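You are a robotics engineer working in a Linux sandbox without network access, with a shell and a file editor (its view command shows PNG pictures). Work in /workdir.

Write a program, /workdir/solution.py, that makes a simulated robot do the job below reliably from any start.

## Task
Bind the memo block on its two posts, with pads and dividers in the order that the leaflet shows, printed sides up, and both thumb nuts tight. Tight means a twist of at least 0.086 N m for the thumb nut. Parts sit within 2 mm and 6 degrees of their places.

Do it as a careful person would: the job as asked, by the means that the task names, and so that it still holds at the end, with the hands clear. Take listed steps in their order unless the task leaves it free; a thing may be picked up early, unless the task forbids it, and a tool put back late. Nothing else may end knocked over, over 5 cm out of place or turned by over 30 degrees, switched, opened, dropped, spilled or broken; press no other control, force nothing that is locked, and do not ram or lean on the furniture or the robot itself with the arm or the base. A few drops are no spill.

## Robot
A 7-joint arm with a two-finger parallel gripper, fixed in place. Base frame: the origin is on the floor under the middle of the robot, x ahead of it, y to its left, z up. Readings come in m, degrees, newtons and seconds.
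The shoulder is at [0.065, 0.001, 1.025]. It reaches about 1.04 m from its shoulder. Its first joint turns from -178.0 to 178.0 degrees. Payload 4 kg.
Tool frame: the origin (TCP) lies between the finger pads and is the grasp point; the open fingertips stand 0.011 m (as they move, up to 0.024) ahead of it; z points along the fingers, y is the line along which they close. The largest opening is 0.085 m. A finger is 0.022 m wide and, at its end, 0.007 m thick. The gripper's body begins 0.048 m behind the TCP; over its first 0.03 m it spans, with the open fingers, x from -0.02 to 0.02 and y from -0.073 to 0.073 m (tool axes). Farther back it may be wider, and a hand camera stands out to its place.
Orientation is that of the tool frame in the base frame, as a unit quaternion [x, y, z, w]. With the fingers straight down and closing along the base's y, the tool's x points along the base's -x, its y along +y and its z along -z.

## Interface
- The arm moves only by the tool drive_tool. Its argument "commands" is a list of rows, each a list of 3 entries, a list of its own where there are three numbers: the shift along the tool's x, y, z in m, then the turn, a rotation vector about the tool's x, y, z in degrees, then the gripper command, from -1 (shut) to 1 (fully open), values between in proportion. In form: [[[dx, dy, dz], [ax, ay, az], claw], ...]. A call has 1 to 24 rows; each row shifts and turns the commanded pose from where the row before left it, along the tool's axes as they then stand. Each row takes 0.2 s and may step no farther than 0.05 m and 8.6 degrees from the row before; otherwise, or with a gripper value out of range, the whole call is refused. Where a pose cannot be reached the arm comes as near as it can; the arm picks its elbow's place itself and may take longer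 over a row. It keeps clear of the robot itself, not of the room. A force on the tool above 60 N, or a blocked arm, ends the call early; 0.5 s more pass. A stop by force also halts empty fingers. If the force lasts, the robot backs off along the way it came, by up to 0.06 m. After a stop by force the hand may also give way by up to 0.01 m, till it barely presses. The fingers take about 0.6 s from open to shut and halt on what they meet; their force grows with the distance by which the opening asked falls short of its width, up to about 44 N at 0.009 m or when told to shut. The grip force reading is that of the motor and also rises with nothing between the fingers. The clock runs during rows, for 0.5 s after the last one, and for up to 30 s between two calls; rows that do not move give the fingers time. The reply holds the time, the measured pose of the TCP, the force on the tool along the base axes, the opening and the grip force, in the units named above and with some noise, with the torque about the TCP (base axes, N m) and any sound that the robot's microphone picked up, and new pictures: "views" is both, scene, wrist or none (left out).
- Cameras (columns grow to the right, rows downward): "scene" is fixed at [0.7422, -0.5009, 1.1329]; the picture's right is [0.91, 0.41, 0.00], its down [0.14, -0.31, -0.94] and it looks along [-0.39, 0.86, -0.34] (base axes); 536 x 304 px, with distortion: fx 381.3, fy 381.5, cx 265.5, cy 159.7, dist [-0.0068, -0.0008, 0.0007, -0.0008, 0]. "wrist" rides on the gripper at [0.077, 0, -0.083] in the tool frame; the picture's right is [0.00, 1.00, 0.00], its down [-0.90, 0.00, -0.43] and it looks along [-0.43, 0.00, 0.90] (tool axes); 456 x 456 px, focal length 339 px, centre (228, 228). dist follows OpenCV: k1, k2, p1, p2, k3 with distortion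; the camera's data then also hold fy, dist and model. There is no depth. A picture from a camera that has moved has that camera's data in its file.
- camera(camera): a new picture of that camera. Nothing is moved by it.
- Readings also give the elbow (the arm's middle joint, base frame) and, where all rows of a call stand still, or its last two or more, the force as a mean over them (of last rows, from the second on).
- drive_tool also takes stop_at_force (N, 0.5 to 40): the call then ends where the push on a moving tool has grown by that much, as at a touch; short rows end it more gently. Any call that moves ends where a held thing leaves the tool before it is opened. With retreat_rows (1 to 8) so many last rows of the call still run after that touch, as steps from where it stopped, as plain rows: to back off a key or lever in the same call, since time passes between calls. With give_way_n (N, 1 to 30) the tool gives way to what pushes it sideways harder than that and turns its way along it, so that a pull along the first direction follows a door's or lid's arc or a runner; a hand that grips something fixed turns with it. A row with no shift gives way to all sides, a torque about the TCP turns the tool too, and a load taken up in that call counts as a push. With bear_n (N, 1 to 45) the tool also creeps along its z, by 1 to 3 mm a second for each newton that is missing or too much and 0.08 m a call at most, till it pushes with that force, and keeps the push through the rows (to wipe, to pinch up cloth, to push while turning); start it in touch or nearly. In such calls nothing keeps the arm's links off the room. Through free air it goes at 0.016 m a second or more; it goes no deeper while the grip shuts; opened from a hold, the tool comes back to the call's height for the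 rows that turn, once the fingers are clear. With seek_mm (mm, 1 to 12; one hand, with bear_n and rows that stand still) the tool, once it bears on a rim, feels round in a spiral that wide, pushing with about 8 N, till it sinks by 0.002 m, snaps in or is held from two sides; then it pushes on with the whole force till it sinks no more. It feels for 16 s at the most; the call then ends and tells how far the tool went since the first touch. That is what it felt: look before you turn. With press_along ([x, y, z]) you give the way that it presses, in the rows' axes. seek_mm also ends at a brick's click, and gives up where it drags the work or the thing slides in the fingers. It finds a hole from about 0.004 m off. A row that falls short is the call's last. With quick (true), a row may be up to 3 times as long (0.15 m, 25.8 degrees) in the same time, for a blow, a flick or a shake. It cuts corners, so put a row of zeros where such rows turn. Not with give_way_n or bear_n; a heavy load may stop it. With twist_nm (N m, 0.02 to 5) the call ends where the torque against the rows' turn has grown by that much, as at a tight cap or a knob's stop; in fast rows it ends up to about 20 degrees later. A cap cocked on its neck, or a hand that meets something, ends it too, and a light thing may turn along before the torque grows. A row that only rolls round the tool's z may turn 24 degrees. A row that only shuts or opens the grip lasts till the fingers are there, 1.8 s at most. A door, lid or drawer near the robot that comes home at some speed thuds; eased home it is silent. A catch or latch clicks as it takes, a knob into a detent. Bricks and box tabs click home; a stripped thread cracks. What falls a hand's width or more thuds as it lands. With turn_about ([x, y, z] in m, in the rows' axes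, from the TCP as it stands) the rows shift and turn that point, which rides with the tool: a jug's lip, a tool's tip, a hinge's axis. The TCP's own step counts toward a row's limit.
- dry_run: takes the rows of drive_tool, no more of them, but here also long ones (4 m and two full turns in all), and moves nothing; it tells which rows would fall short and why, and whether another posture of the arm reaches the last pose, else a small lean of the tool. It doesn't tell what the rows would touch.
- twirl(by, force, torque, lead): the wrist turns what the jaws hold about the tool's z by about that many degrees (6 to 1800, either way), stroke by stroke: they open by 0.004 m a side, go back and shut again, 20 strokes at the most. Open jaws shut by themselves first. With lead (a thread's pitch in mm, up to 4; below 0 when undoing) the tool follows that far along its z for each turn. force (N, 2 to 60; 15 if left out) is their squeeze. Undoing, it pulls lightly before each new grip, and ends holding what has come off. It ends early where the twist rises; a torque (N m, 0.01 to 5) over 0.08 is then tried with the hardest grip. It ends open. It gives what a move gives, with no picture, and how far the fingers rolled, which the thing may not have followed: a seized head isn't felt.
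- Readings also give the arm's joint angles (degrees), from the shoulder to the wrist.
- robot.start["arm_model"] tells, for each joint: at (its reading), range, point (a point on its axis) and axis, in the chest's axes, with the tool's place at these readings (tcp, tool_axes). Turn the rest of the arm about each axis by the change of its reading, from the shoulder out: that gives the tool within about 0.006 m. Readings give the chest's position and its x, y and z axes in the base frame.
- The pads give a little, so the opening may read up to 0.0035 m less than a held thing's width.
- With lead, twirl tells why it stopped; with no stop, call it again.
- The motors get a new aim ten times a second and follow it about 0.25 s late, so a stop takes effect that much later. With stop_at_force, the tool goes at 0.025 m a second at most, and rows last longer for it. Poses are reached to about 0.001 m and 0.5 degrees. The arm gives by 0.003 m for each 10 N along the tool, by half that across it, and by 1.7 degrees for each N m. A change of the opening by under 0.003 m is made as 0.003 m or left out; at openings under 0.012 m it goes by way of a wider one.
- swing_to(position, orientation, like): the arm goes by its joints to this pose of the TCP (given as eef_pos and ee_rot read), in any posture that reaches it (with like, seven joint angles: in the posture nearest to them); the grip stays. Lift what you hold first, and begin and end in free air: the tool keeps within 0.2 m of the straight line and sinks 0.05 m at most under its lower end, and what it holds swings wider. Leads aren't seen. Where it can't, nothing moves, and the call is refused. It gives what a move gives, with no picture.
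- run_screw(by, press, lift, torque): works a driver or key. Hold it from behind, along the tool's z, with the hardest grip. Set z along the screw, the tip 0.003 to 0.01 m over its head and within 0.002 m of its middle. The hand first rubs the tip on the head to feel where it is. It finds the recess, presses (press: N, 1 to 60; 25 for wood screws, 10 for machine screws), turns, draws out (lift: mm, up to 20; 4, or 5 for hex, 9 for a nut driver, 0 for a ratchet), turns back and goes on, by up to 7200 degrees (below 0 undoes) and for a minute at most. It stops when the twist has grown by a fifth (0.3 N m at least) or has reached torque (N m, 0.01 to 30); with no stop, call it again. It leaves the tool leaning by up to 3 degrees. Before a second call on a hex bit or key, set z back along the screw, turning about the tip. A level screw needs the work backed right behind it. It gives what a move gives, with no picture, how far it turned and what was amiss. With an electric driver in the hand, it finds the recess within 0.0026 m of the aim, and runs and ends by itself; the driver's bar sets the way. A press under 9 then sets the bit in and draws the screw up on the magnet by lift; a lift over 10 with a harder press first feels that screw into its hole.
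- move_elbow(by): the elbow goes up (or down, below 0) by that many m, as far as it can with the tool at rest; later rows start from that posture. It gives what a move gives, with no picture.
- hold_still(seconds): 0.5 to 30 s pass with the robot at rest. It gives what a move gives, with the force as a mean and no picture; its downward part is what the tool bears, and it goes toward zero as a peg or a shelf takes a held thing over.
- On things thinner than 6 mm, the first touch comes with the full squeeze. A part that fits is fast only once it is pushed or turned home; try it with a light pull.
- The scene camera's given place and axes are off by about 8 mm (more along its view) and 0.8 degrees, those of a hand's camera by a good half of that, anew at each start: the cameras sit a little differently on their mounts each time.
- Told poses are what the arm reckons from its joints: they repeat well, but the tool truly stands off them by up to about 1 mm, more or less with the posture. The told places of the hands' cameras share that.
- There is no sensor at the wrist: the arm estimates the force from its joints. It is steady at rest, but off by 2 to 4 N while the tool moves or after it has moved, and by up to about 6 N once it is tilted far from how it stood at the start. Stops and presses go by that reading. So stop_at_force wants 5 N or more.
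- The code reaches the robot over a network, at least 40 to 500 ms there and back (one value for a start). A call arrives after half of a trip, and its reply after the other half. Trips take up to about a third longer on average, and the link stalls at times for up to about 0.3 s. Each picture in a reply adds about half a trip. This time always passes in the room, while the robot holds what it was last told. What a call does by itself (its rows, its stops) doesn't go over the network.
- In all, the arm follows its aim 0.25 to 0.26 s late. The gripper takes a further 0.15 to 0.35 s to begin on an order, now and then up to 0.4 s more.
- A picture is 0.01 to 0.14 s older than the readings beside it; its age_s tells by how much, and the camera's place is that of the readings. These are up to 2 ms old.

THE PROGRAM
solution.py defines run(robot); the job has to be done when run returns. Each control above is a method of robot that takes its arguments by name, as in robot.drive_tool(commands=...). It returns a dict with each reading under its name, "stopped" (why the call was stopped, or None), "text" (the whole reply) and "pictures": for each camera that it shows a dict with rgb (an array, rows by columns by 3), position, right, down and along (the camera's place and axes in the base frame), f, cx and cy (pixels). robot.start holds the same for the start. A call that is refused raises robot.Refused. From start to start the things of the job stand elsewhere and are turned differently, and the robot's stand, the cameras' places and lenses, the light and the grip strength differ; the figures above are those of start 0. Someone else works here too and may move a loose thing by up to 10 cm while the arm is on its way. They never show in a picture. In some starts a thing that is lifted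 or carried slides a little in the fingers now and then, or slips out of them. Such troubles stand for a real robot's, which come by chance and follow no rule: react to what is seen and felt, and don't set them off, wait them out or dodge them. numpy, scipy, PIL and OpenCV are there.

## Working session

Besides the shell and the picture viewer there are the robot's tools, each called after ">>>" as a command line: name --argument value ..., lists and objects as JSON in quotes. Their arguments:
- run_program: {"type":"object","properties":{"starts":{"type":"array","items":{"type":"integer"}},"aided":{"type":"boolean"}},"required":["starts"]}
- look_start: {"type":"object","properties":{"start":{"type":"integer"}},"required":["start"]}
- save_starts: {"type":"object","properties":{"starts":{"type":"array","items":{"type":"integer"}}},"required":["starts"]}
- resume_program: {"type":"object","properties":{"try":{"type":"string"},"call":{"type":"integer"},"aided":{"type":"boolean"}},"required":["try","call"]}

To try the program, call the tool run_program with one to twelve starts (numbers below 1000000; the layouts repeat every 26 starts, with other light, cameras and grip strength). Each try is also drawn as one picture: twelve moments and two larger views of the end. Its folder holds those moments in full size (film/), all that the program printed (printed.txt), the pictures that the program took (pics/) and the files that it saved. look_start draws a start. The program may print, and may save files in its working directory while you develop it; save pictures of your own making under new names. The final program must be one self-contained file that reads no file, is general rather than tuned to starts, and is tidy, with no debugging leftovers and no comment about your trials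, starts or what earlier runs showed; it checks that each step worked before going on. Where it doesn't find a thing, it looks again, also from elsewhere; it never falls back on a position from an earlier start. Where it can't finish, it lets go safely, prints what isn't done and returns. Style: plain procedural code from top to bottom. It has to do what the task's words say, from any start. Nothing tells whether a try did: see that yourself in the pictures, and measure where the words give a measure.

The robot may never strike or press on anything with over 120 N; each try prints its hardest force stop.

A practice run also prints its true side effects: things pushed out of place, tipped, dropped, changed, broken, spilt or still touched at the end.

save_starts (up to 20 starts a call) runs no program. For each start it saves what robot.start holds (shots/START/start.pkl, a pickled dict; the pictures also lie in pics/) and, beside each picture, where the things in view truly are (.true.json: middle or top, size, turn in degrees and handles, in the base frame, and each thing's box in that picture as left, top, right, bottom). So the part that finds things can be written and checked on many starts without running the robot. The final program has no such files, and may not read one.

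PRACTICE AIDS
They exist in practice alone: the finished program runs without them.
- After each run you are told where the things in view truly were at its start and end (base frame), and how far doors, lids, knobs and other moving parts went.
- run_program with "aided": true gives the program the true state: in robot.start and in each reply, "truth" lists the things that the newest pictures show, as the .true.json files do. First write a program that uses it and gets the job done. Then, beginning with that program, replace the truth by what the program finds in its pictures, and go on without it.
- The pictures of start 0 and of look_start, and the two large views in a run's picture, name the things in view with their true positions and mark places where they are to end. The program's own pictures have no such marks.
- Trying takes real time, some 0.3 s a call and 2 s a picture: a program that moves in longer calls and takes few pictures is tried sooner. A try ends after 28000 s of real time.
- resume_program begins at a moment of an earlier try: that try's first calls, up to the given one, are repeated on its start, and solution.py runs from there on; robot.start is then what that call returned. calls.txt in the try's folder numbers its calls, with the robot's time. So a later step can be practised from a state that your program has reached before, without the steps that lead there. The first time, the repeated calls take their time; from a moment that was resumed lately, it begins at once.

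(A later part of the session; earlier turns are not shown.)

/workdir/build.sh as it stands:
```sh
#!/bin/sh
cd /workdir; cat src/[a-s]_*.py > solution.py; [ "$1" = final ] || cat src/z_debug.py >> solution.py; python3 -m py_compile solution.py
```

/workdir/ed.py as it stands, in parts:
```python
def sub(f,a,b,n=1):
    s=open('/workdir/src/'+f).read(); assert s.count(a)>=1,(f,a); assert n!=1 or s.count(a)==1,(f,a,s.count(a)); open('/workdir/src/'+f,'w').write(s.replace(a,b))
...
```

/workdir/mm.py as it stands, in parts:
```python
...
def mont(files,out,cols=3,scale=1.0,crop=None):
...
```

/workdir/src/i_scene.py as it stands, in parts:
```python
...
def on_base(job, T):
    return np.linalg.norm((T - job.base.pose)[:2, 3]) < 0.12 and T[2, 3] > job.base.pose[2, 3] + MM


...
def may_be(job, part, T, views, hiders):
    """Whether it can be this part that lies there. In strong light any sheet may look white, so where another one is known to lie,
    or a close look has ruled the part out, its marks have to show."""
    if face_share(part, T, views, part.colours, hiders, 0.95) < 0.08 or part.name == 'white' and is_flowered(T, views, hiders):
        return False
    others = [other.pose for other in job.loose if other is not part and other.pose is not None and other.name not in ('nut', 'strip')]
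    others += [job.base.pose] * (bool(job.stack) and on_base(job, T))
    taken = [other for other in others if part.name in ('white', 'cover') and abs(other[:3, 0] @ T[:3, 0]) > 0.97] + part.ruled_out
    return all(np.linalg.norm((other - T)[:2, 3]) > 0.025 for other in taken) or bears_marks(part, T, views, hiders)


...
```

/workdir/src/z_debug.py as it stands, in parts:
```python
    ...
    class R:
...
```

```bash
cd /workdir && python3 - <<'P'
from ed import *
sub('i_scene.py',"others += [job.base.pose] * (bool(job.stack) and on_base(job, T))","others += [job.base.pose] if job.stack and on_base(job, T) else []")
P
./build.sh; grep -n "" runs/046_start161/log.txt | sed -n '/slide_free blue/,+14p' | cut -c1-420 | head -60; cat src/j_plan.py | sed -n 300,400p; ls runs/046_start161/pics | head -40
```

```text
31:  106 v13   slide_free blue
32:  106 v13    plan_slide blue ->  (221.3 333.0 773.1 y20.3 t14.0)[81.91 37.3   0.  ]False
33:  114 v13    feel  -> 6.30m touch z775.2
34:  116 v13    SHORT stopped in row 7: the force on the tool passed its limit at 60 N (the readings are from after the stop); the commanded pose is now the measured one want (302.5 370.5 775.2 y20.4 t13.9) at (243.3 344.4 774.0 y20.4 t13.8) [82.9, 34.9, 18.0, 127.6, -2.1, 9.3, -46.4]
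35:  118 v13   slide_free -> True 
36:  118 v13  pick_up -> False gap11.5 F0
37:  118 v13  pick_up blue True
38:  120 v14  pick_up -> False gap11.5 F0
39:  120 v14  pick_up blue True
40:  124 v15   best_grasp blue -> plan(skew-28/0 spin180 lean14 shift-33 depth4.1 cost8.3 roll-55 INDIRECT) (226.6 334.5 746.5 y-140.8 t6.0) sh0.96
41:  128 v16   best_grasp blue -> plan(skew-28/0 spin0 lean14 shift-30 depth3.7 cost9.7 roll142 INDIRECT) (226.6 334.3 746.8 y-140.7 t6.4) sh0.93
42:  146 v16   feel  -> -0.41m  z762.4
43:  149 v16   SHORT clock: 148.8|eef_pos: [0.2497, 0.353, 0.7679]|ee_rot: [-0.104, 0.983, 0.03, -0.151]|contact_force: [2.6, 0.4, 12.5]|mean force: [2.67, 0.43, 12.63]|ft want (248.7 351.0 762.9 y-167.3 t18.1) at (249.5 352.8 768.0 y-167.1 t17.7) [14.5, 63.0, -62.1, 105.1, 46.6, 53.7, 97.3]
44:  150 v16   SHORT stopped in row 3: the held thing left the tool; the commanded pose is now the measured one want (250.1 352.1 799.9 y-167.1 t17.7) at (250.2 349.8 779.0 y-167.4 t17.7) [13.4, 61.7, -63.2, 105.6, 45.7, 54.2, 97.5]
45:  150 v16   set_down
54:  160 v18   slide_free blue
55:  160 v18    plan_slide blue ->  (238.5 340.8 773.1 y18.7 t14.0)[35.53 18.38  0.  ]False
56:  169 v18    feel  -> 4.40m touch z774.6
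57:  174 v18   slide_free -> True 
58:  174 v18  pick_up -> False gap11.5 F0
59:  174 v18  pick_up blue True
60:  178 v19   best_grasp blue -> plan(spin180 lean14 shift-28 depth4.8 cost2.7 roll-32 direct) (257.4 351.5 746.9 y-151.0 t4.6) sh0.97
61:  183 v20   best_grasp blue -> plan(spin180 lean14 shift-40 depth5.1 cost3.0 roll-32 direct) (257.3 351.2 747.0 y-151.0 t3.9) sh0.94
62:  188 v20   feel  -> -0.28m  z763.4
63:  193 v21   refit_held  -> 1.89m (-43.8 -0.7 8.1 y-179.1 t14.3) gap52.0 F34 sh0.26 0.88
64:  193 v21  pick_up -> True gap52.0 F34
65:  193 v21  thread_on
66:  193 v21   hover_over_posts
67:  193 v21    sighting_pose (334.7 285.3 835.2 y-176.4 t14.3) -> (399.3 214.2 875.2 y-176.4 t14.3) [ 61. -74.  40.]
68:  200 v22    refit_held  -> 0.00m (-43.8 -0.7 8.1 y-179.1 t14.3) gap52.0 F34 sh0.90 0.91
            plan = best_grasp(job, Record(**{**vars(thing), 'pose': place, 'failed': []}), True)
            if plan is not None and plan.direct and plan.cost < 4:
                return T
            tried.append(T)
        if len(tried) > 30:
            break
    return next(iter(tried), None)


def toppling_pose(job, thing):
    """A pose of the tool that stands the held sheet on its far end, leaning past upright over a free place, or None."""
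    way, slabs = np.sign(job.grip[0, 0]), slabs_of(job)
    foot = pose((way * thing.half[0], 0, 0))
    for place in free_places(job, thing):
        T = place @ inverse(foot) @ pose(np.zeros(3), turn('y', way * TOPPLE)) @ inverse(job.grip @ foot)
        if abs(roll_of(T)) > 60 and can_lower_to(job, slabs, T):
            return T
    return None


def tips_over(place, yaw, lean):
    """The tool's pose that has the fingertips just clear of the ground, on both sides of a nut at this place."""
    axes = fingers_down(yaw, lean)
    return pose(place[:3, 3] + (0.011 * (abs(axes[2, 0]) - 1) - 0.0005) * UP - tip_ahead(0.022) * axes[:, 2], axes)


def tipping_place(job):
    """A free place for the held nut at which the hand has room to lean back and forth, or None."""
    slabs = slabs_of(job)
    for place in free_places(job, job.held):
        T = place @ inverse(job.grip)
        if all(can_lower_to(job, slabs, way) for way in [T] + [tips_over(place, yaw_of(T), lean) for lean in np.linspace(*NUT_TIPPING, 5)]):
            return place
    return None


def leans(thing):
    """Whether the thing stands on one long edge and leans against something with the other."""
    return thing.name != 'nut' and bool(abs(thing.pose[2, 1]) > 0.26)


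def sliding_pose(job, thing, slabs, shift, pushing):
    """A pose of the shut fingers from which they can push the thing at its end, or else drag it by its face, or None."""
    points = np.vstack([fingertip_points(0.012), hand_points(0.012)])
    if pushing:
        tip, behind = tip_ahead(0.012) * UP, thing.pose[:3, 3] - (thing.half[0] + 0.02) * unit(shift) - 0.004 * UP
        spots = [behind + aside * unit(thing.pose[:3, 2] * (1, 1, 0)) for aside in (0, 0.006, 0.012)]
        ways = [fingers_down(heading(shift) + yaw, lean) for lean in (0, 14, 30, 46) for yaw in (90, -90, 0, 180)]
    else:
        tip, face = np.array([-0.011, 0, tip_ahead(0.012)]), apply(thing.pose, grid(thing.half * (0.6, 0.4), 0.01).reshape(-1, 3))
        spots = sorted(face, key=lambda spot: np.linalg.norm(spot - thing.pose[:3, 3] - 0.01 * unit(shift)) + spot[2])
        ways = [fingers_down(bearing(thing.pose[:3, 3]) + yaw, lean) for lean in (14, 30, 46) for yaw in (0, -45, 45, -90, 90)]
    for start in (pose(spot - axes @ tip, axes) for spot in spots for axes in ways):
        path = [shifted(start, 0.03 * UP)] + [shifted(start, share * shift) for share in np.linspace(0, 1, 9)]
        if all(reachable(T) and abs(roll_of(T)) < 140 for T in path) and least_room(job, slabs, path, points) > 1.5 * MM:
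            return start
    return None


def free_after(job, thing, without, shift):
    """Whether the thing can be taken once it is slid by this shift. A leaning one drops when nothing holds it up any more."""
    end = shifted(thing.pose, shift)
    flat = pose(end[:3, 3], turn('z', heading(end[:3, 0])))
    room = headroom(job, slabs_of(job, without), apply(flat, grid(thing.half + 0.005, 0.005))).min()
    if leans(thing) and room > thing.thick:
        end = shifted(flat, (thing.thick + MM - room) * UP)
    return any(plan.depth > 0.002 for plan in plan_grasps(job, Record(**{**vars(thing), 'pose': end}), without))


def open_shifts(job, thing, slabs, inward, spacing):
    """The shifts by which the thing could slide without meeting anything or nearing the table's edge, short and inward ones first."""
    underside = apply(thing.pose, grid(thing.half - 4 * MM, 0.005) - thing.thick * UP)
    room, spots = min(headroom(job, slabs, underside).min(), 0), underside[..., :2] - job.points[0, 0, :2]
    margin = np.clip(sample(job.inland, spots / 0.002).min() - 0.003, 0.002, 0.04)
    ways = [toward(heading(thing.pose[:3, 0]) + angle) for angle in range(0, 360, spacing)]
    ways = sorted((way for way in ways if way @ thing.pose[:3, 2] < 0.15), key=lambda way: -way @ inward)
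    return [shift for shift in (length * way for length in (0.03, 0.05, 0.08, 0.12, 0.16) for way in ways)
            if sample(job.inland, (spots + shift[:2]) / 0.002).min() > margin
            and headroom(job, slabs, underside + np.linspace(0.2, 1, 9).reshape(-1, 1, 1, 1) * shift).min() > room - MM]


def plan_slide(job, thing):
    """A slide that brings a thing to where it can be taken, or else nearer to the middle of the table, or None.
    Fingers slip on a steeply leaning face, so a leaning thing is pushed if there is room; it may veer, so only a bit at a time."""
    inward = SHOULDER + 0.45 * toward(job.bearing) - thing.pose[:3, 3]
    for pushing in [True] * leans(thing) + [False]:
        for without, to_free in (([thing], True), (job.loose, True), ([thing], False)):
            slabs = slabs_of(job, without)
            shifts = open_shifts(job, thing, slabs, inward, 180 if pushing else 15)
            for shift in shifts if to_free else sorted(shifts, key=lambda shift: np.linalg.norm(inward - shift)):
                if not to_free or free_after(job, thing, without, shift):
                    stroke = unit(shift) * min(np.linalg.norm(shift) + 0.01, LONGEST_PUSH if pushing else np.inf)
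                    start = sliding_pose(job, thing, slabs, stroke, pushing)
                    if start is not None:
                        return Record(start=start, shift=stroke, pushing=pushing)
    return None
000_scene.json
000_scene.png
000_wrist.json
000_wrist.png
005_wrist.json
005_wrist.png
007_wrist.json
007_wrist.png
010_wrist.json
010_wrist.png
012_wrist.json
012_wrist.png
014_wrist.json
014_wrist.png
017_wrist.json
017_wrist.png
022_wrist.json
022_wrist.png
024_wrist.json
024_wrist.png
027_wrist.json
027_wrist.png
035_wrist.json
035_wrist.png
038_wrist.json
038_wrist.png
056_wrist.json
056_wrist.png
059_wrist.json
059_wrist.png
068_wrist.json
068_wrist.png
070_wrist.json
070_wrist.png
073_wrist.json
073_wrist.png
095_wrist.json
095_wrist.png
098_wrist.json
098_wrist.png
```

```bash
cd /workdir && sed -n 54,68p runs/046_start161/calls.txt | cut -c1-400; python3 - <<'P'
import cv2, mm
ims=[cv2.imread(f'runs/046_start161/pics/{n}_wrist.png') for n in ('059','068','070','073')]
mm.mont(ims,'tmp/m.png',2,1.3)
P
cat src/d_arm.py
```

```text
54 122.6 s drive_tool
55 123.5 s drive_tool
56 127.6 s drive_tool
57 128.5 s drive_tool
58 135.4 s drive_tool
59 137.2 s drive_tool
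60 138.2 s drive_tool
61 139.1 s drive_tool
62 139.9 s drive_tool
63 140.8 s drive_tool
64 141.6 s drive_tool
65 142.4 s drive_tool
66 143.2 s drive_tool
67 144.1 s drive_tool
68 144.9 s drive_tool


# ---------------------------------------------------------------- moving the arm

def tool_pose(reading):
    return pose(reading['eef_pos'], Rotation.from_quat(reading['ee_rot']).as_matrix())


def note(job, reading, aim=None):
    """Keeps a reply, and the pose that the arm is now commanded to: the aim, or else the measured one."""
    job.reading, job.tool = reading, shifted(tool_pose(reading), job.bias)
    job.aim = job.tool if aim is None else aim


def off_aim(job):
    off = inverse(job.aim) @ job.tool
    return max(np.linalg.norm(off[:3, 3]), 0.1 * Rotation.from_matrix(off[:3, :3]).magnitude())


def drive(job, path, **options):
    """One call with a row for each pose. A stop leaves the arm commanded to where it is."""
    rows, claw = [], float(np.clip(2 * job.gap / FULL_GAP - 1, -1, 1))
    for before, T in zip([job.aim, *path], path):
        step = inverse(before) @ T
        rows.append([step[:3, 3].tolist(), Rotation.from_matrix(step[:3, :3]).as_rotvec(degrees=True).tolist(), claw])
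    reading = job.robot.drive_tool(commands=rows, **{'views': 'none', **options})
    note(job, reading, None if reading['stopped'] else path[-1])
    return not reading['stopped']


def between(A, B, step=0.04):
    """Poses along the straight line from A to B. The tool keeps its lean and turns the way that its last joint allows."""
    yaw, end_yaw = yaw_of(A), yaw_of(B)
    swing = roll_of(B) - roll_of(A) + wrap(bearing(wrist_of(B)) - bearing(wrist_of(A)))
    lean = turn('z', -yaw) @ A[:3, :3]
    change = Rotation.from_matrix(turn('z', -end_yaw) @ B[:3, :3] @ lean.T).as_rotvec()
    rotation = abs(swing) + np.degrees(np.linalg.norm(change))
    count = int(max(1, np.ceil(np.linalg.norm(B[:3, 3] - A[:3, 3]) / step), np.ceil(rotation / 8.0)))
    return [pose(A[:3, 3] + k * (B[:3, 3] - A[:3, 3]), turn('z', yaw + k * swing) @ Rotation.from_rotvec(k * change).as_matrix() @ lean)
            for k in np.arange(1, count + 1) / count]


def through(start, *goals, step=0.04):
    path = [start]
    for goal in goals:
        path += between(path[-1], goal, step)
    return path[1:]


def follow(job, path, gap=None, **options):
    """Drives through the poses. Tells whether the arm got to the last one unhindered."""
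    job.gap = job.gap if gap is None else gap
    for first in range(0, len(path), 24):
        if not drive(job, path[first:first + 24], **options):
            return False
        if off_aim(job) > 2 * MM and not drive(job, [job.aim] * 2):
            return False
        if off_aim(job) > 5 * MM:
            job.aim = job.tool
            return False
    return True


def move(job, *goals, gap=None, step=0.04, **options):
    return follow(job, through(job.aim, *goals, step=step), gap, **options)


def set_gap(job, gap):
    follow(job, [job.aim] * 3, gap)


def feel(job, shift, force=6.0):
    """Goes slowly by this shift, or till the hand touches something. Tells how far short it has stopped."""
    goal = job.tool[:3, 3] + shift
    move(job, shifted(job.aim, shift), step=0.004, stop_at_force=force)
    return unit(shift) @ (goal - job.tool[:3, 3])


def settle_at(job, goal):
    """Moves to the goal and makes up for what the joints' friction leaves over."""
    move(job, goal, step=0.02)
    for _ in range(4):
        drive(job, [job.aim])
        miss = inverse(job.tool) @ goal
        turned = Rotation.from_matrix(miss[:3, :3])
        if not 0.5 * MM < max(np.linalg.norm(miss[:3, 3]), 0.06 * turned.magnitude()) < 6 * MM:
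            break
        move(job, nudged(job.aim, 0.6 * np.r_[miss[:3, 3], turned.as_rotvec()]))


def ease_down(job, goal, spots, depth):
    """Sinks to this depth under the goal in short steps, and steers these spots of the tool along their plumb lines.
    Tells how far down the tool has come when it is there or is held up."""
    lag = job.tool[2, 3] - job.aim[2, 3]
    for count in range(36):
        now, sunk = apply(job.tool, spots), goal[2, 3] - job.tool[2, 3]
        if sunk > depth - 0.5 * MM or job.tool[2, 3] - job.aim[2, 3] - lag > 2.2 * MM:
            break
        miss, middle, line = (apply(goal, spots) - now) * (1, 1, 0), now.mean(axis=0), now[-1] - now[0]
        twist = np.degrees(np.cross(line, miss[-1] - miss[0])[2] / max(line @ line, MM ** 2))
        astray = np.linalg.norm(miss, axis=1).max() > 0.45 * MM and HOVER - 0.0025 < sunk < HOVER + 0.001 and count < 24
        step = 0.45 * miss.mean(axis=0) - (0.1 if astray else 1.0) * MM * UP
        if not drive(job, [pose(middle + step, turn('z', 0.45 * twist)) @ pose(-middle) @ job.aim]):
            break
    return goal[2, 3] - job.tool[2, 3]


def swing(job, goal):
    """Goes by the joints to a pose in free air, with the elbow up, or else straight there."""
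    like = [float(angle) for angle in (bearing(wrist_of(goal)), 10, 0, 90, 0, 70, roll_of(goal))]
    try:
        note(job, job.robot.swing_to(position=goal[:3, 3].tolist(), orientation=Rotation.from_matrix(goal[:3, :3]).as_quat().tolist(),
                                     like=like), goal)
    except job.robot.Refused:
        move(job, goal)


def raise_elbow(job):
    """Brings the elbow back up if it has sunk toward the table."""
    if job.reading['elbow'][2] < SHOULDER[2] - 0.05:
        note(job, job.robot.move_elbow(by=0.2), job.aim)


def holding(job):
    """Whether the fingers are still shut on the thing that was picked up."""
    return job.held is not None and -4 * MM < job.reading['finger_gap'] - 2 * job.held.half[1] < 0.02 and job.reading['grip_force'] > 4
```

View /workdir/tmp/m.png

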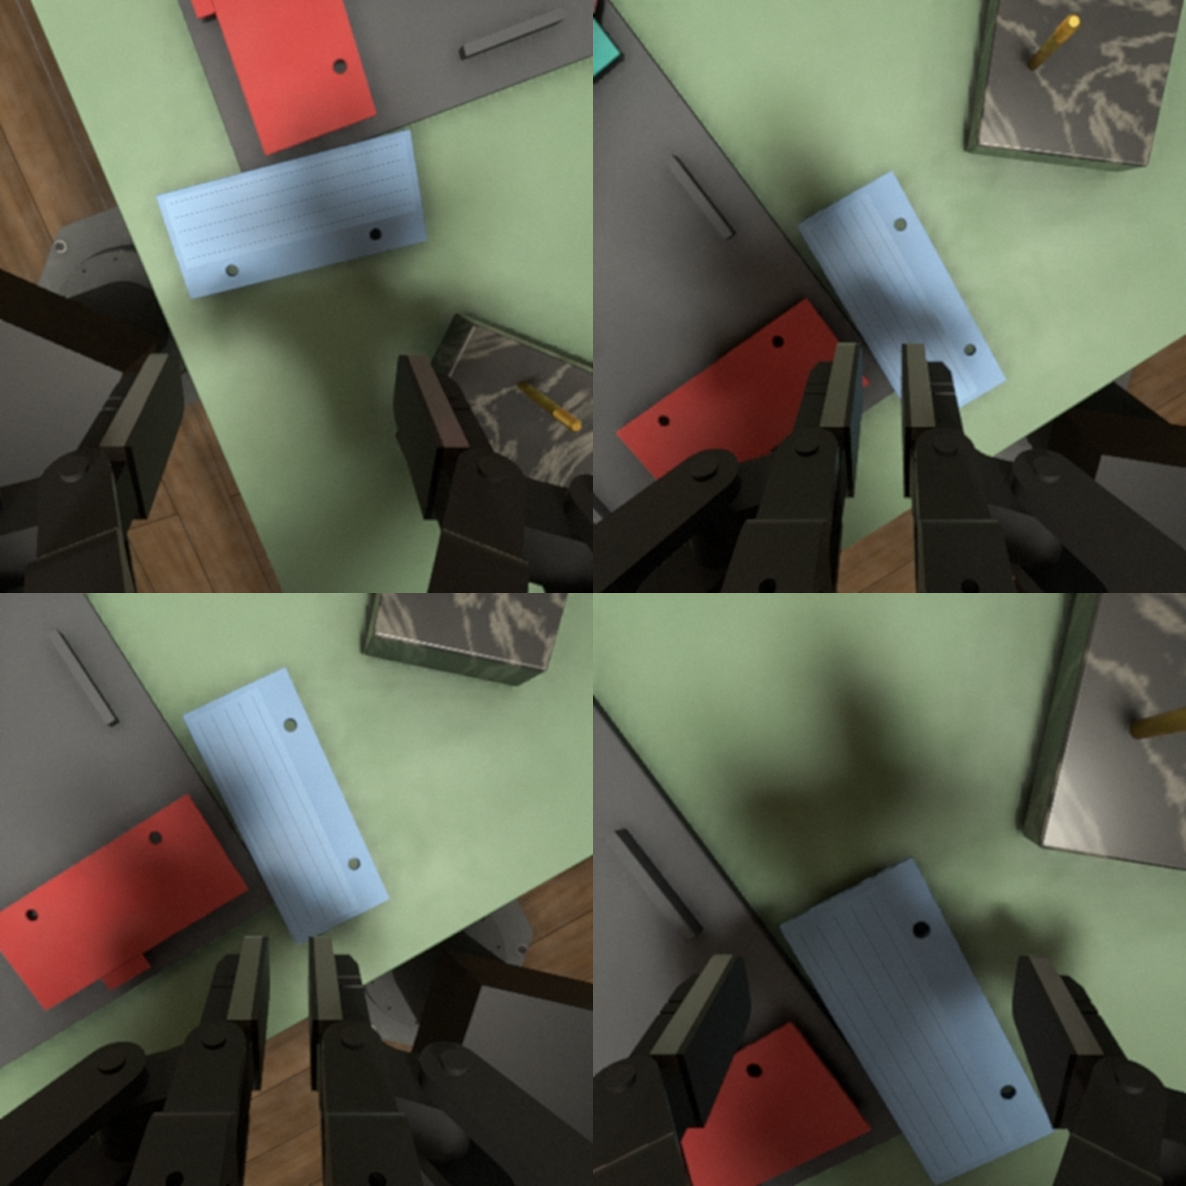

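```bash
cd /workdir && cat resume.py; cat src/z_debug.py; cat runs/046_start161/calls.txt | sed -n 40,54p
```

```text
"""python3 resume.py RUN VIEW [TAG] [MAXTHINGS] [extra.py]: solution.py := program that goes on from that view of that run (dev only)"""
from dbg import *
import base64,zlib,subprocess
d,n=sys.argv[1],int(sys.argv[2]); tag=sys.argv[3] if len(sys.argv)>3 else ''; k=int(sys.argv[4]) if len(sys.argv)>4 else 99
r=Run(d); j=r.job(n,tag); del j.view; del j.points
for t in j.loose+j.stack+[j.held]*(j.held is not None):
    f=make_parts().get(t.name) or make_nut(); t.colours=f.colours
    for a,b in vars(f).items(): vars(t).setdefault(a,b)
subprocess.run('./build.sh'); blob=base64.b64encode(zlib.compress(pickle.dumps((j,r.S['origin'])))).decode()
open('solution.py','a').write(f'''
def _run(robot):
    import base64,zlib
    job,origin=_pk.loads(zlib.decompress(base64.b64decode({blob!r})))
    h,w=job.on_table.shape; job.points=np.dstack([*np.meshgrid(np.arange(w)*0.002,np.arange(h)*0.002),np.zeros((h,w))])+origin
    job.robot=robot; note(job,robot.start); _J[0]=job; look(job)
    if 'before' in globals(): before(job)
    if job.held is not None: set_down(job)
    things=[t for n in job.order+['nut'] for t in job.loose if t.name==n]
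    for t in things[:{k}]:
        if not bind(job,t): print('NOT DONE',t.name); break
    travel(job, high_pose(job.bearing, 20), gap=FULL_GAP)
'''+(open(sys.argv[5]).read() if len(sys.argv)>5 else ''))
if 'clocks' in r.S: print(os.path.basename(r.d),'call',min((l.split() for l in open(r.d+'/calls.txt')),key=lambda l:abs(float(l[1])-r.S['clocks'][n-1])))


# ==== dev only
import pickle as _pk, copy as _cp, time as _tm, traceback as _tb
np.set_printoptions(precision=2,suppress=True,linewidth=220)
_LOG=[]; _J=[None]; _SN=[]; _NV=[0]; _DEPTH=[0]
def _p(*a):
    j=_J[0]; _LOG.append(('%5.0f v%-3d '%(j.reading['clock'],_NV[0]) if j is not None and hasattr(j,'reading') else '')+' '*_DEPTH[0]+' '.join(str(x) for x in a))
def _ps(T): return 'None' if T is None else '(%.1f %.1f %.1f y%.1f t%.1f)'%(*(T[:3,3]*1000),heading(T[:3,0]),angle_between(T[:3,2],UP*np.sign(T[2,2])))
def _fm(x):
    if isinstance(x,np.ndarray) and x.shape==(4,4): return _ps(x)
    if isinstance(x,Record) and hasattr(x,'name'): return x.name
    if isinstance(x,Record) and hasattr(x,'cost'): return 'plan(%sspin%d lean%d shift%.0f depth%.1f cost%.1f roll%.0f %s)'%('' if x.square else 'skew%d/%d '%(x.skew,x.roll),x.spin,x.lean,x.shift*1000,x.depth*1000,x.cost,roll_of(x.tool),'direct' if getattr(x,'direct',0) else 'INDIRECT')
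    if isinstance(x,Record): return ''
    if isinstance(x,(float,np.floating)): return '%.2fm'%(x*1000) if abs(x)<0.1 else '%.2f'%x
    if isinstance(x,list) and x and isinstance(x[0],np.ndarray): return ''
    if isinstance(x,(list,tuple)): return '['+' '.join(_fm(y) for y in x[:4])+']'
    if isinstance(x,np.ndarray): return ''
    return str(x)
def _snap(tag):
    j=_J[0]; _SN.append((tag,_NV[0],_cp.deepcopy({k:v for k,v in vars(j).items() if k not in('robot','view','reading','points','on_table','near_table','inland')})))
def _wrap(name,pre=False,post=None,snap=False):
    f=globals()[name]
    def g(*a,**k):
        if a and isinstance(a[0],Record) and hasattr(a[0],'robot'): _J[0]=a[0]
        if snap: _snap(name+' '+' '.join(_fm(x) for x in a[1:2]))
        if pre: _p(name,*[_fm(x) for x in a[1:]]); _DEPTH[0]+=1
        try: r=f(*a,**k)
        finally: _DEPTH[0]-=pre
        e=post(r,*a) if post else ''
        if e is not None: _p(name,*([] if pre else [_fm(x) for x in a[1:2]]),'->',_fm(r),e)
        return r
    globals()[name]=g
_GAPS=[]; _CLK=[]
def _look(r,*a): _NV[0]+=1; _GAPS.append(r.gap); _CLK.append(_J[0].reading['clock'])
def _st(j): return 'gap%.1f F%.0f'%(j.reading['finger_gap']*1000,j.reading['grip_force'])
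_wrap('look',post=_look)
for _n in('take_stock','look_for','look_for_base','set_down','hover_over_posts','press_down','thread_on','screw_on','swing'): _wrap(_n,True,snap=True)
_wrap('pick_up',True,snap=True,post=lambda r,j,*a:_st(j))
_wrap('calibrate_at_base',post=lambda r,j,*a:'mount %s %s table %.1f base %s'%(j.mount[:3]*1000,np.degrees(j.mount[3:]),j.table_z*1000,_ps(j.base.pose)))
_wrap('best_grasp',snap=True,post=lambda r,j,t,*a:_ps(t.pose)+' sh%.2f'%getattr(t,'share',0))
_wrap('lying_on',post=lambda r,*a:'' if r else None)
_wrap('ease_down',post=lambda r,j,g,s,d:'of %.1f miss %s F%s'%(d*1000,((apply(g,s)-apply(j.tool,s))[:,:2]*1000).ravel(),j.reading['contact_force']))
_wrap('feel',post=lambda r,j,*a:('touch' if 'as much' in str(j.reading['stopped']) else '')+' z%.1f'%(j.tool[2,3]*1000))
_wrap('refit_held',snap=True,post=lambda r,j,*a:_ps(j.grip)+' '+_st(j)+' sh%.2f %.2f'%getattr(j,'dbg',(0,0)))
_wrap('refit_base',snap=True,post=lambda r,j,*a:_ps(j.base.pose))
_wrap('slide_free',True,snap=True); _wrap('plan_slide',post=lambda r,*a:'' if r is None else _ps(r.start)+str(r.shift*1000)+str(r.pushing)); _wrap('turn_face'); _wrap('stand_up',True,snap=True); _wrap('tipping_place'); _wrap('bore_contrast',post=lambda r,*a:'%.2f'%r); _wrap('turn_over',True); _wrap('may_be',post=lambda r,j,t,T,*a:None if r else _ps(T)); _wrap('is_mistaken',post=lambda r,*a:'' if r else None); _wrap('tighten'); _wrap('start_nut',post=lambda r,j:'z%.1f'%(j.tool[2,3]*1000)); _wrap('locate_on_block',post=lambda r,j,t,v:'sh%.2f'%t.share); _wrap('take_off',True); _wrap('unearth',True)
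_wrap('find_base',post=lambda r,j,*a:_ps(j.base.pose))
_wrap('is_seated',snap=True,post=lambda r,j,p:'flat%.2f free%.2f off%.1f shows%.2f tilt%.1f dz%.1f base %s'%(*(np.array(p.off)*(1,1,1000,1,1,1000)),_ps(j.base.pose)))
_wrap('route',post=lambda r,j,a,b:None if r is not None else 'NO ROUTE to '+_ps(b))
def _fol(r,j,path,*a):
    q=j.reading['joint angles']
    if not r and 'as much as was asked' not in str(j.reading['stopped']): _p('SHORT %s want %s at %s %s'%(str(j.reading['stopped'] or j.reading['text'].replace('\n','|'))[:150],_ps(path[-1]),_ps(j.tool),q))
    elif q[5]<5 or j.reading['elbow'][2]<0.97 or abs(q[4])>100 or abs(q[6])>170: _p('ODD',q,'bend %.0f roll %.0f'%(bend_of(j.tool),roll_of(j.tool)))
_wrap('follow',post=_fol)
_wrap('parking_pose'); _wrap('toppling_pose'); _wrap('sighting_pose',post=lambda r,j,h:'' if r is None else str(((r-h)[:3,3]@j.base.pose[:3,:3]*1000).round()))
_wrap('read_order',post=lambda r,*a:'' if r!='blue purple green teal yellow red orange white pink'.split() else None)
_run=run
def run(robot):
    t0=_tm.process_time(); tw=robot.twirl
    class R:
        def __getattr__(s,n): return getattr(robot,n)
        def twirl(s,**k):
            r=tw(**k); _p('twirl',r['stopped'],'z%.1f'%(r['eef_pos'][2]*1000),r.get('fingers rolled'),r['contact_force'],r.get('sound','')); return r
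    try: _run(R())
    except Exception: _p(_tb.format_exc()); print(_tb.format_exc()[-500:])
    j=_J[0]; open('log.txt','w').write('\n'.join(_LOG)+'\n')
    _pk.dump(dict(snaps=_SN,gaps=_GAPS,clocks=_CLK,fixed={k:getattr(j,k,None) for k in('on_table','near_table')},origin=j.points[0,0] if hasattr(j,'points') else None),open('snaps.pkl','wb'))
    print('stack',len(j.stack),'nuts',len(j.nuts_on),'views',_NV[0],'cpu',round(_tm.process_time()-t0))
40 95.2 s drive_tool
41 96.6 s drive_tool
42 97.9 s drive_tool
43 101.3 s drive_tool
44 102.2 s drive_tool
45 105.1 s drive_tool
46 106.0 s drive_tool
47 112.1 s drive_tool
48 113.0 s drive_tool
49 114.5 s drive_tool
50 116.4 s drive_tool
51 117.5 s drive_tool
52 119.3 s drive_tool
53 120.2 s drive_tool
54 122.6 s drive_tool
```

```bash
cd /workdir && cat > solution.py <<'P'
import numpy as np
from scipy.spatial.transform import Rotation
def run(robot):
    r=robot.start; R=Rotation.from_quat(r['ee_rot']).as_matrix(); print(r['eef_pos'],r['contact_force'],r['joint angles'],r['elbow'])
    s=R.T@np.array([81.91,37.3,0])/18000
    for k in range(6):
        r=robot.drive_tool(commands=[[s.tolist(),[0,0,0],-0.72]]*2,bear_n=8.0,press_along=(-R[2]).tolist(),views='scene' if k in(1,2,3) else 'none')
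        print(r['eef_pos'],r['contact_force'],r['joint angles'],r['elbow'],r['stopped'])
P
```

```text
(no output)
```

>>> resume_program --try "046_start161" --call 49

```text
start 161: the program ran to its end; ended at 121 s after 6 calls; force stops 0; side effects: bind pad blue is still touched; picture: runs/047_start161/film.png
truly, at the start (base frame, m): memo block base middle [0.375, 0.285, 0.773], turned 3.0 degrees; blue paper pad middle [0.201, 0.334, 0.751], turned -129.0 degrees; purple tab divider middle [0.574, 0.237, 0.754], turned -46.0 degrees; green paper pad middle [0.025, 0.597, 0.75], turned 15.0 degrees; teal tab divider middle [0.291, 0.534, 0.754], turned -45.0 degrees; yellow paper pad middle [0.597, -0.053, 0.751], turned -160.0 degrees; red tab divider middle [0.161, 0.404, 0.754], turned -45.0 degrees; orange paper pad middle [0.329, 0.717, 0.742], turned -86.0 degrees; white tab divider middle [0.679, 0.13, 0.754], turned -46.0 degrees; pink paper pad middle [0.287, 0.523, 0.757], turned 168.0 degrees; floral memo cover middle [0.538, 0.012, 0.756], turned -151.0 degrees; brass binding strip middle [0.549, 0.004, 0.754], turned -46.0 degrees; thumb nut middle [0.498, 0.334, 0.746], turned -64.0 degrees; thumb nut middle [0.495, 0.171, 0.752], turned -129.0 degrees; cover board middle [0.563, 0.122, 0.746], turned -46.0 degrees; memo block leaflet middle [0.576, 0.48, 0.873], turned -45.0 degrees
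truly, at the end (base frame, m): memo block base middle [0.375, 0.285, 0.773], turned 3.0 degrees; blue paper pad middle [0.248, 0.345, 0.742], turned -140.0 degrees; green paper pad middle [0.025, 0.597, 0.75], turned 15.0 degrees; teal tab divider middle [0.291, 0.534, 0.754], turned -45.0 degrees; yellow paper pad middle [0.597, -0.053, 0.751], turned -160.0 degrees; red tab divider middle [0.161, 0.404, 0.754], turned -46.0 degrees; orange paper pad middle [0.329, 0.717, 0.742], turned -86.0 degrees; white tab divider middle [0.679, 0.13, 0.754], turned -46.0 degrees; pink paper pad middle [0.287, 0.523, 0.757], turned 168.0 degrees; floral memo cover middle [0.538, 0.012, 0.756], turned -151.0 degrees; brass binding strip middle [0.549, 0.004, 0.754], turned -46.0 degrees; thumb nut middle [0.498, 0.334, 0.746], turned -64.0 degrees; thumb nut middle [0.495, 0.171, 0.752], turned -129.0 degrees; pad board middle [0.175, 0.525, 0.746], turned -45.0 degrees; memo block leaflet middle [0.576, 0.48, 0.873], turned -45.0 degrees; cover board middle [0.563, 0.122, 0.746], turned -46.0 degrees
[0.221, 0.3333, 0.7751] [-1.2, -0.2, 2.7] [88.1, 34.1, 20.2, 130.8, -2.8, 7.9, -48.9] [0.0739, 0.237, 1.3719]
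[0.2304, 0.3378, 0.7748] [-1.9, 0.3, 4.0] [85.9, 34.4, 19.3, 129.6, -2.5, 8.3, -47.8] [0.0828, 0.2379, 1.3711] None
[0.2387, 0.342, 0.7744] [-4.7, -1.5, 8.2] [84.1, 34.7, 18.5, 128.4, -2.2, 8.9, -46.9] [0.091, 0.2389, 1.37] None
[0.2482, 0.3456, 0.7733] [-3.1, -0.6, 5.1] [82.6, 35.2, 18.2, 127.1, -1.9, 9.4, -46.2] [0.0968, 0.2421, 1.367] None
[0.2571, 0.3499, 0.7705] [-1.6, 2.0, 2.1] [81.2, 36.1, 17.7, 125.8, -1.7, 9.9, -45.6] [0.104, 0.245, 1.3639] None
[0.2671, 0.3556, 0.7705] [-0.6, 0.9, 6.3] [79.6, 36.5, 17.2, 124.3, -1.4, 10.4, -44.8] [0.1111, 0.2469, 1.362] None
[0.2747, 0.3586, 0.7706] [-3.4, -2.0, 6.2] [78.1, 36.8, 16.5, 123.0, -1.2, 11.4, -44.0] [0.118, 0.247, 1.3608] None
```

```bash
cd /workdir && ./build.sh
```

```text
(no output)
```

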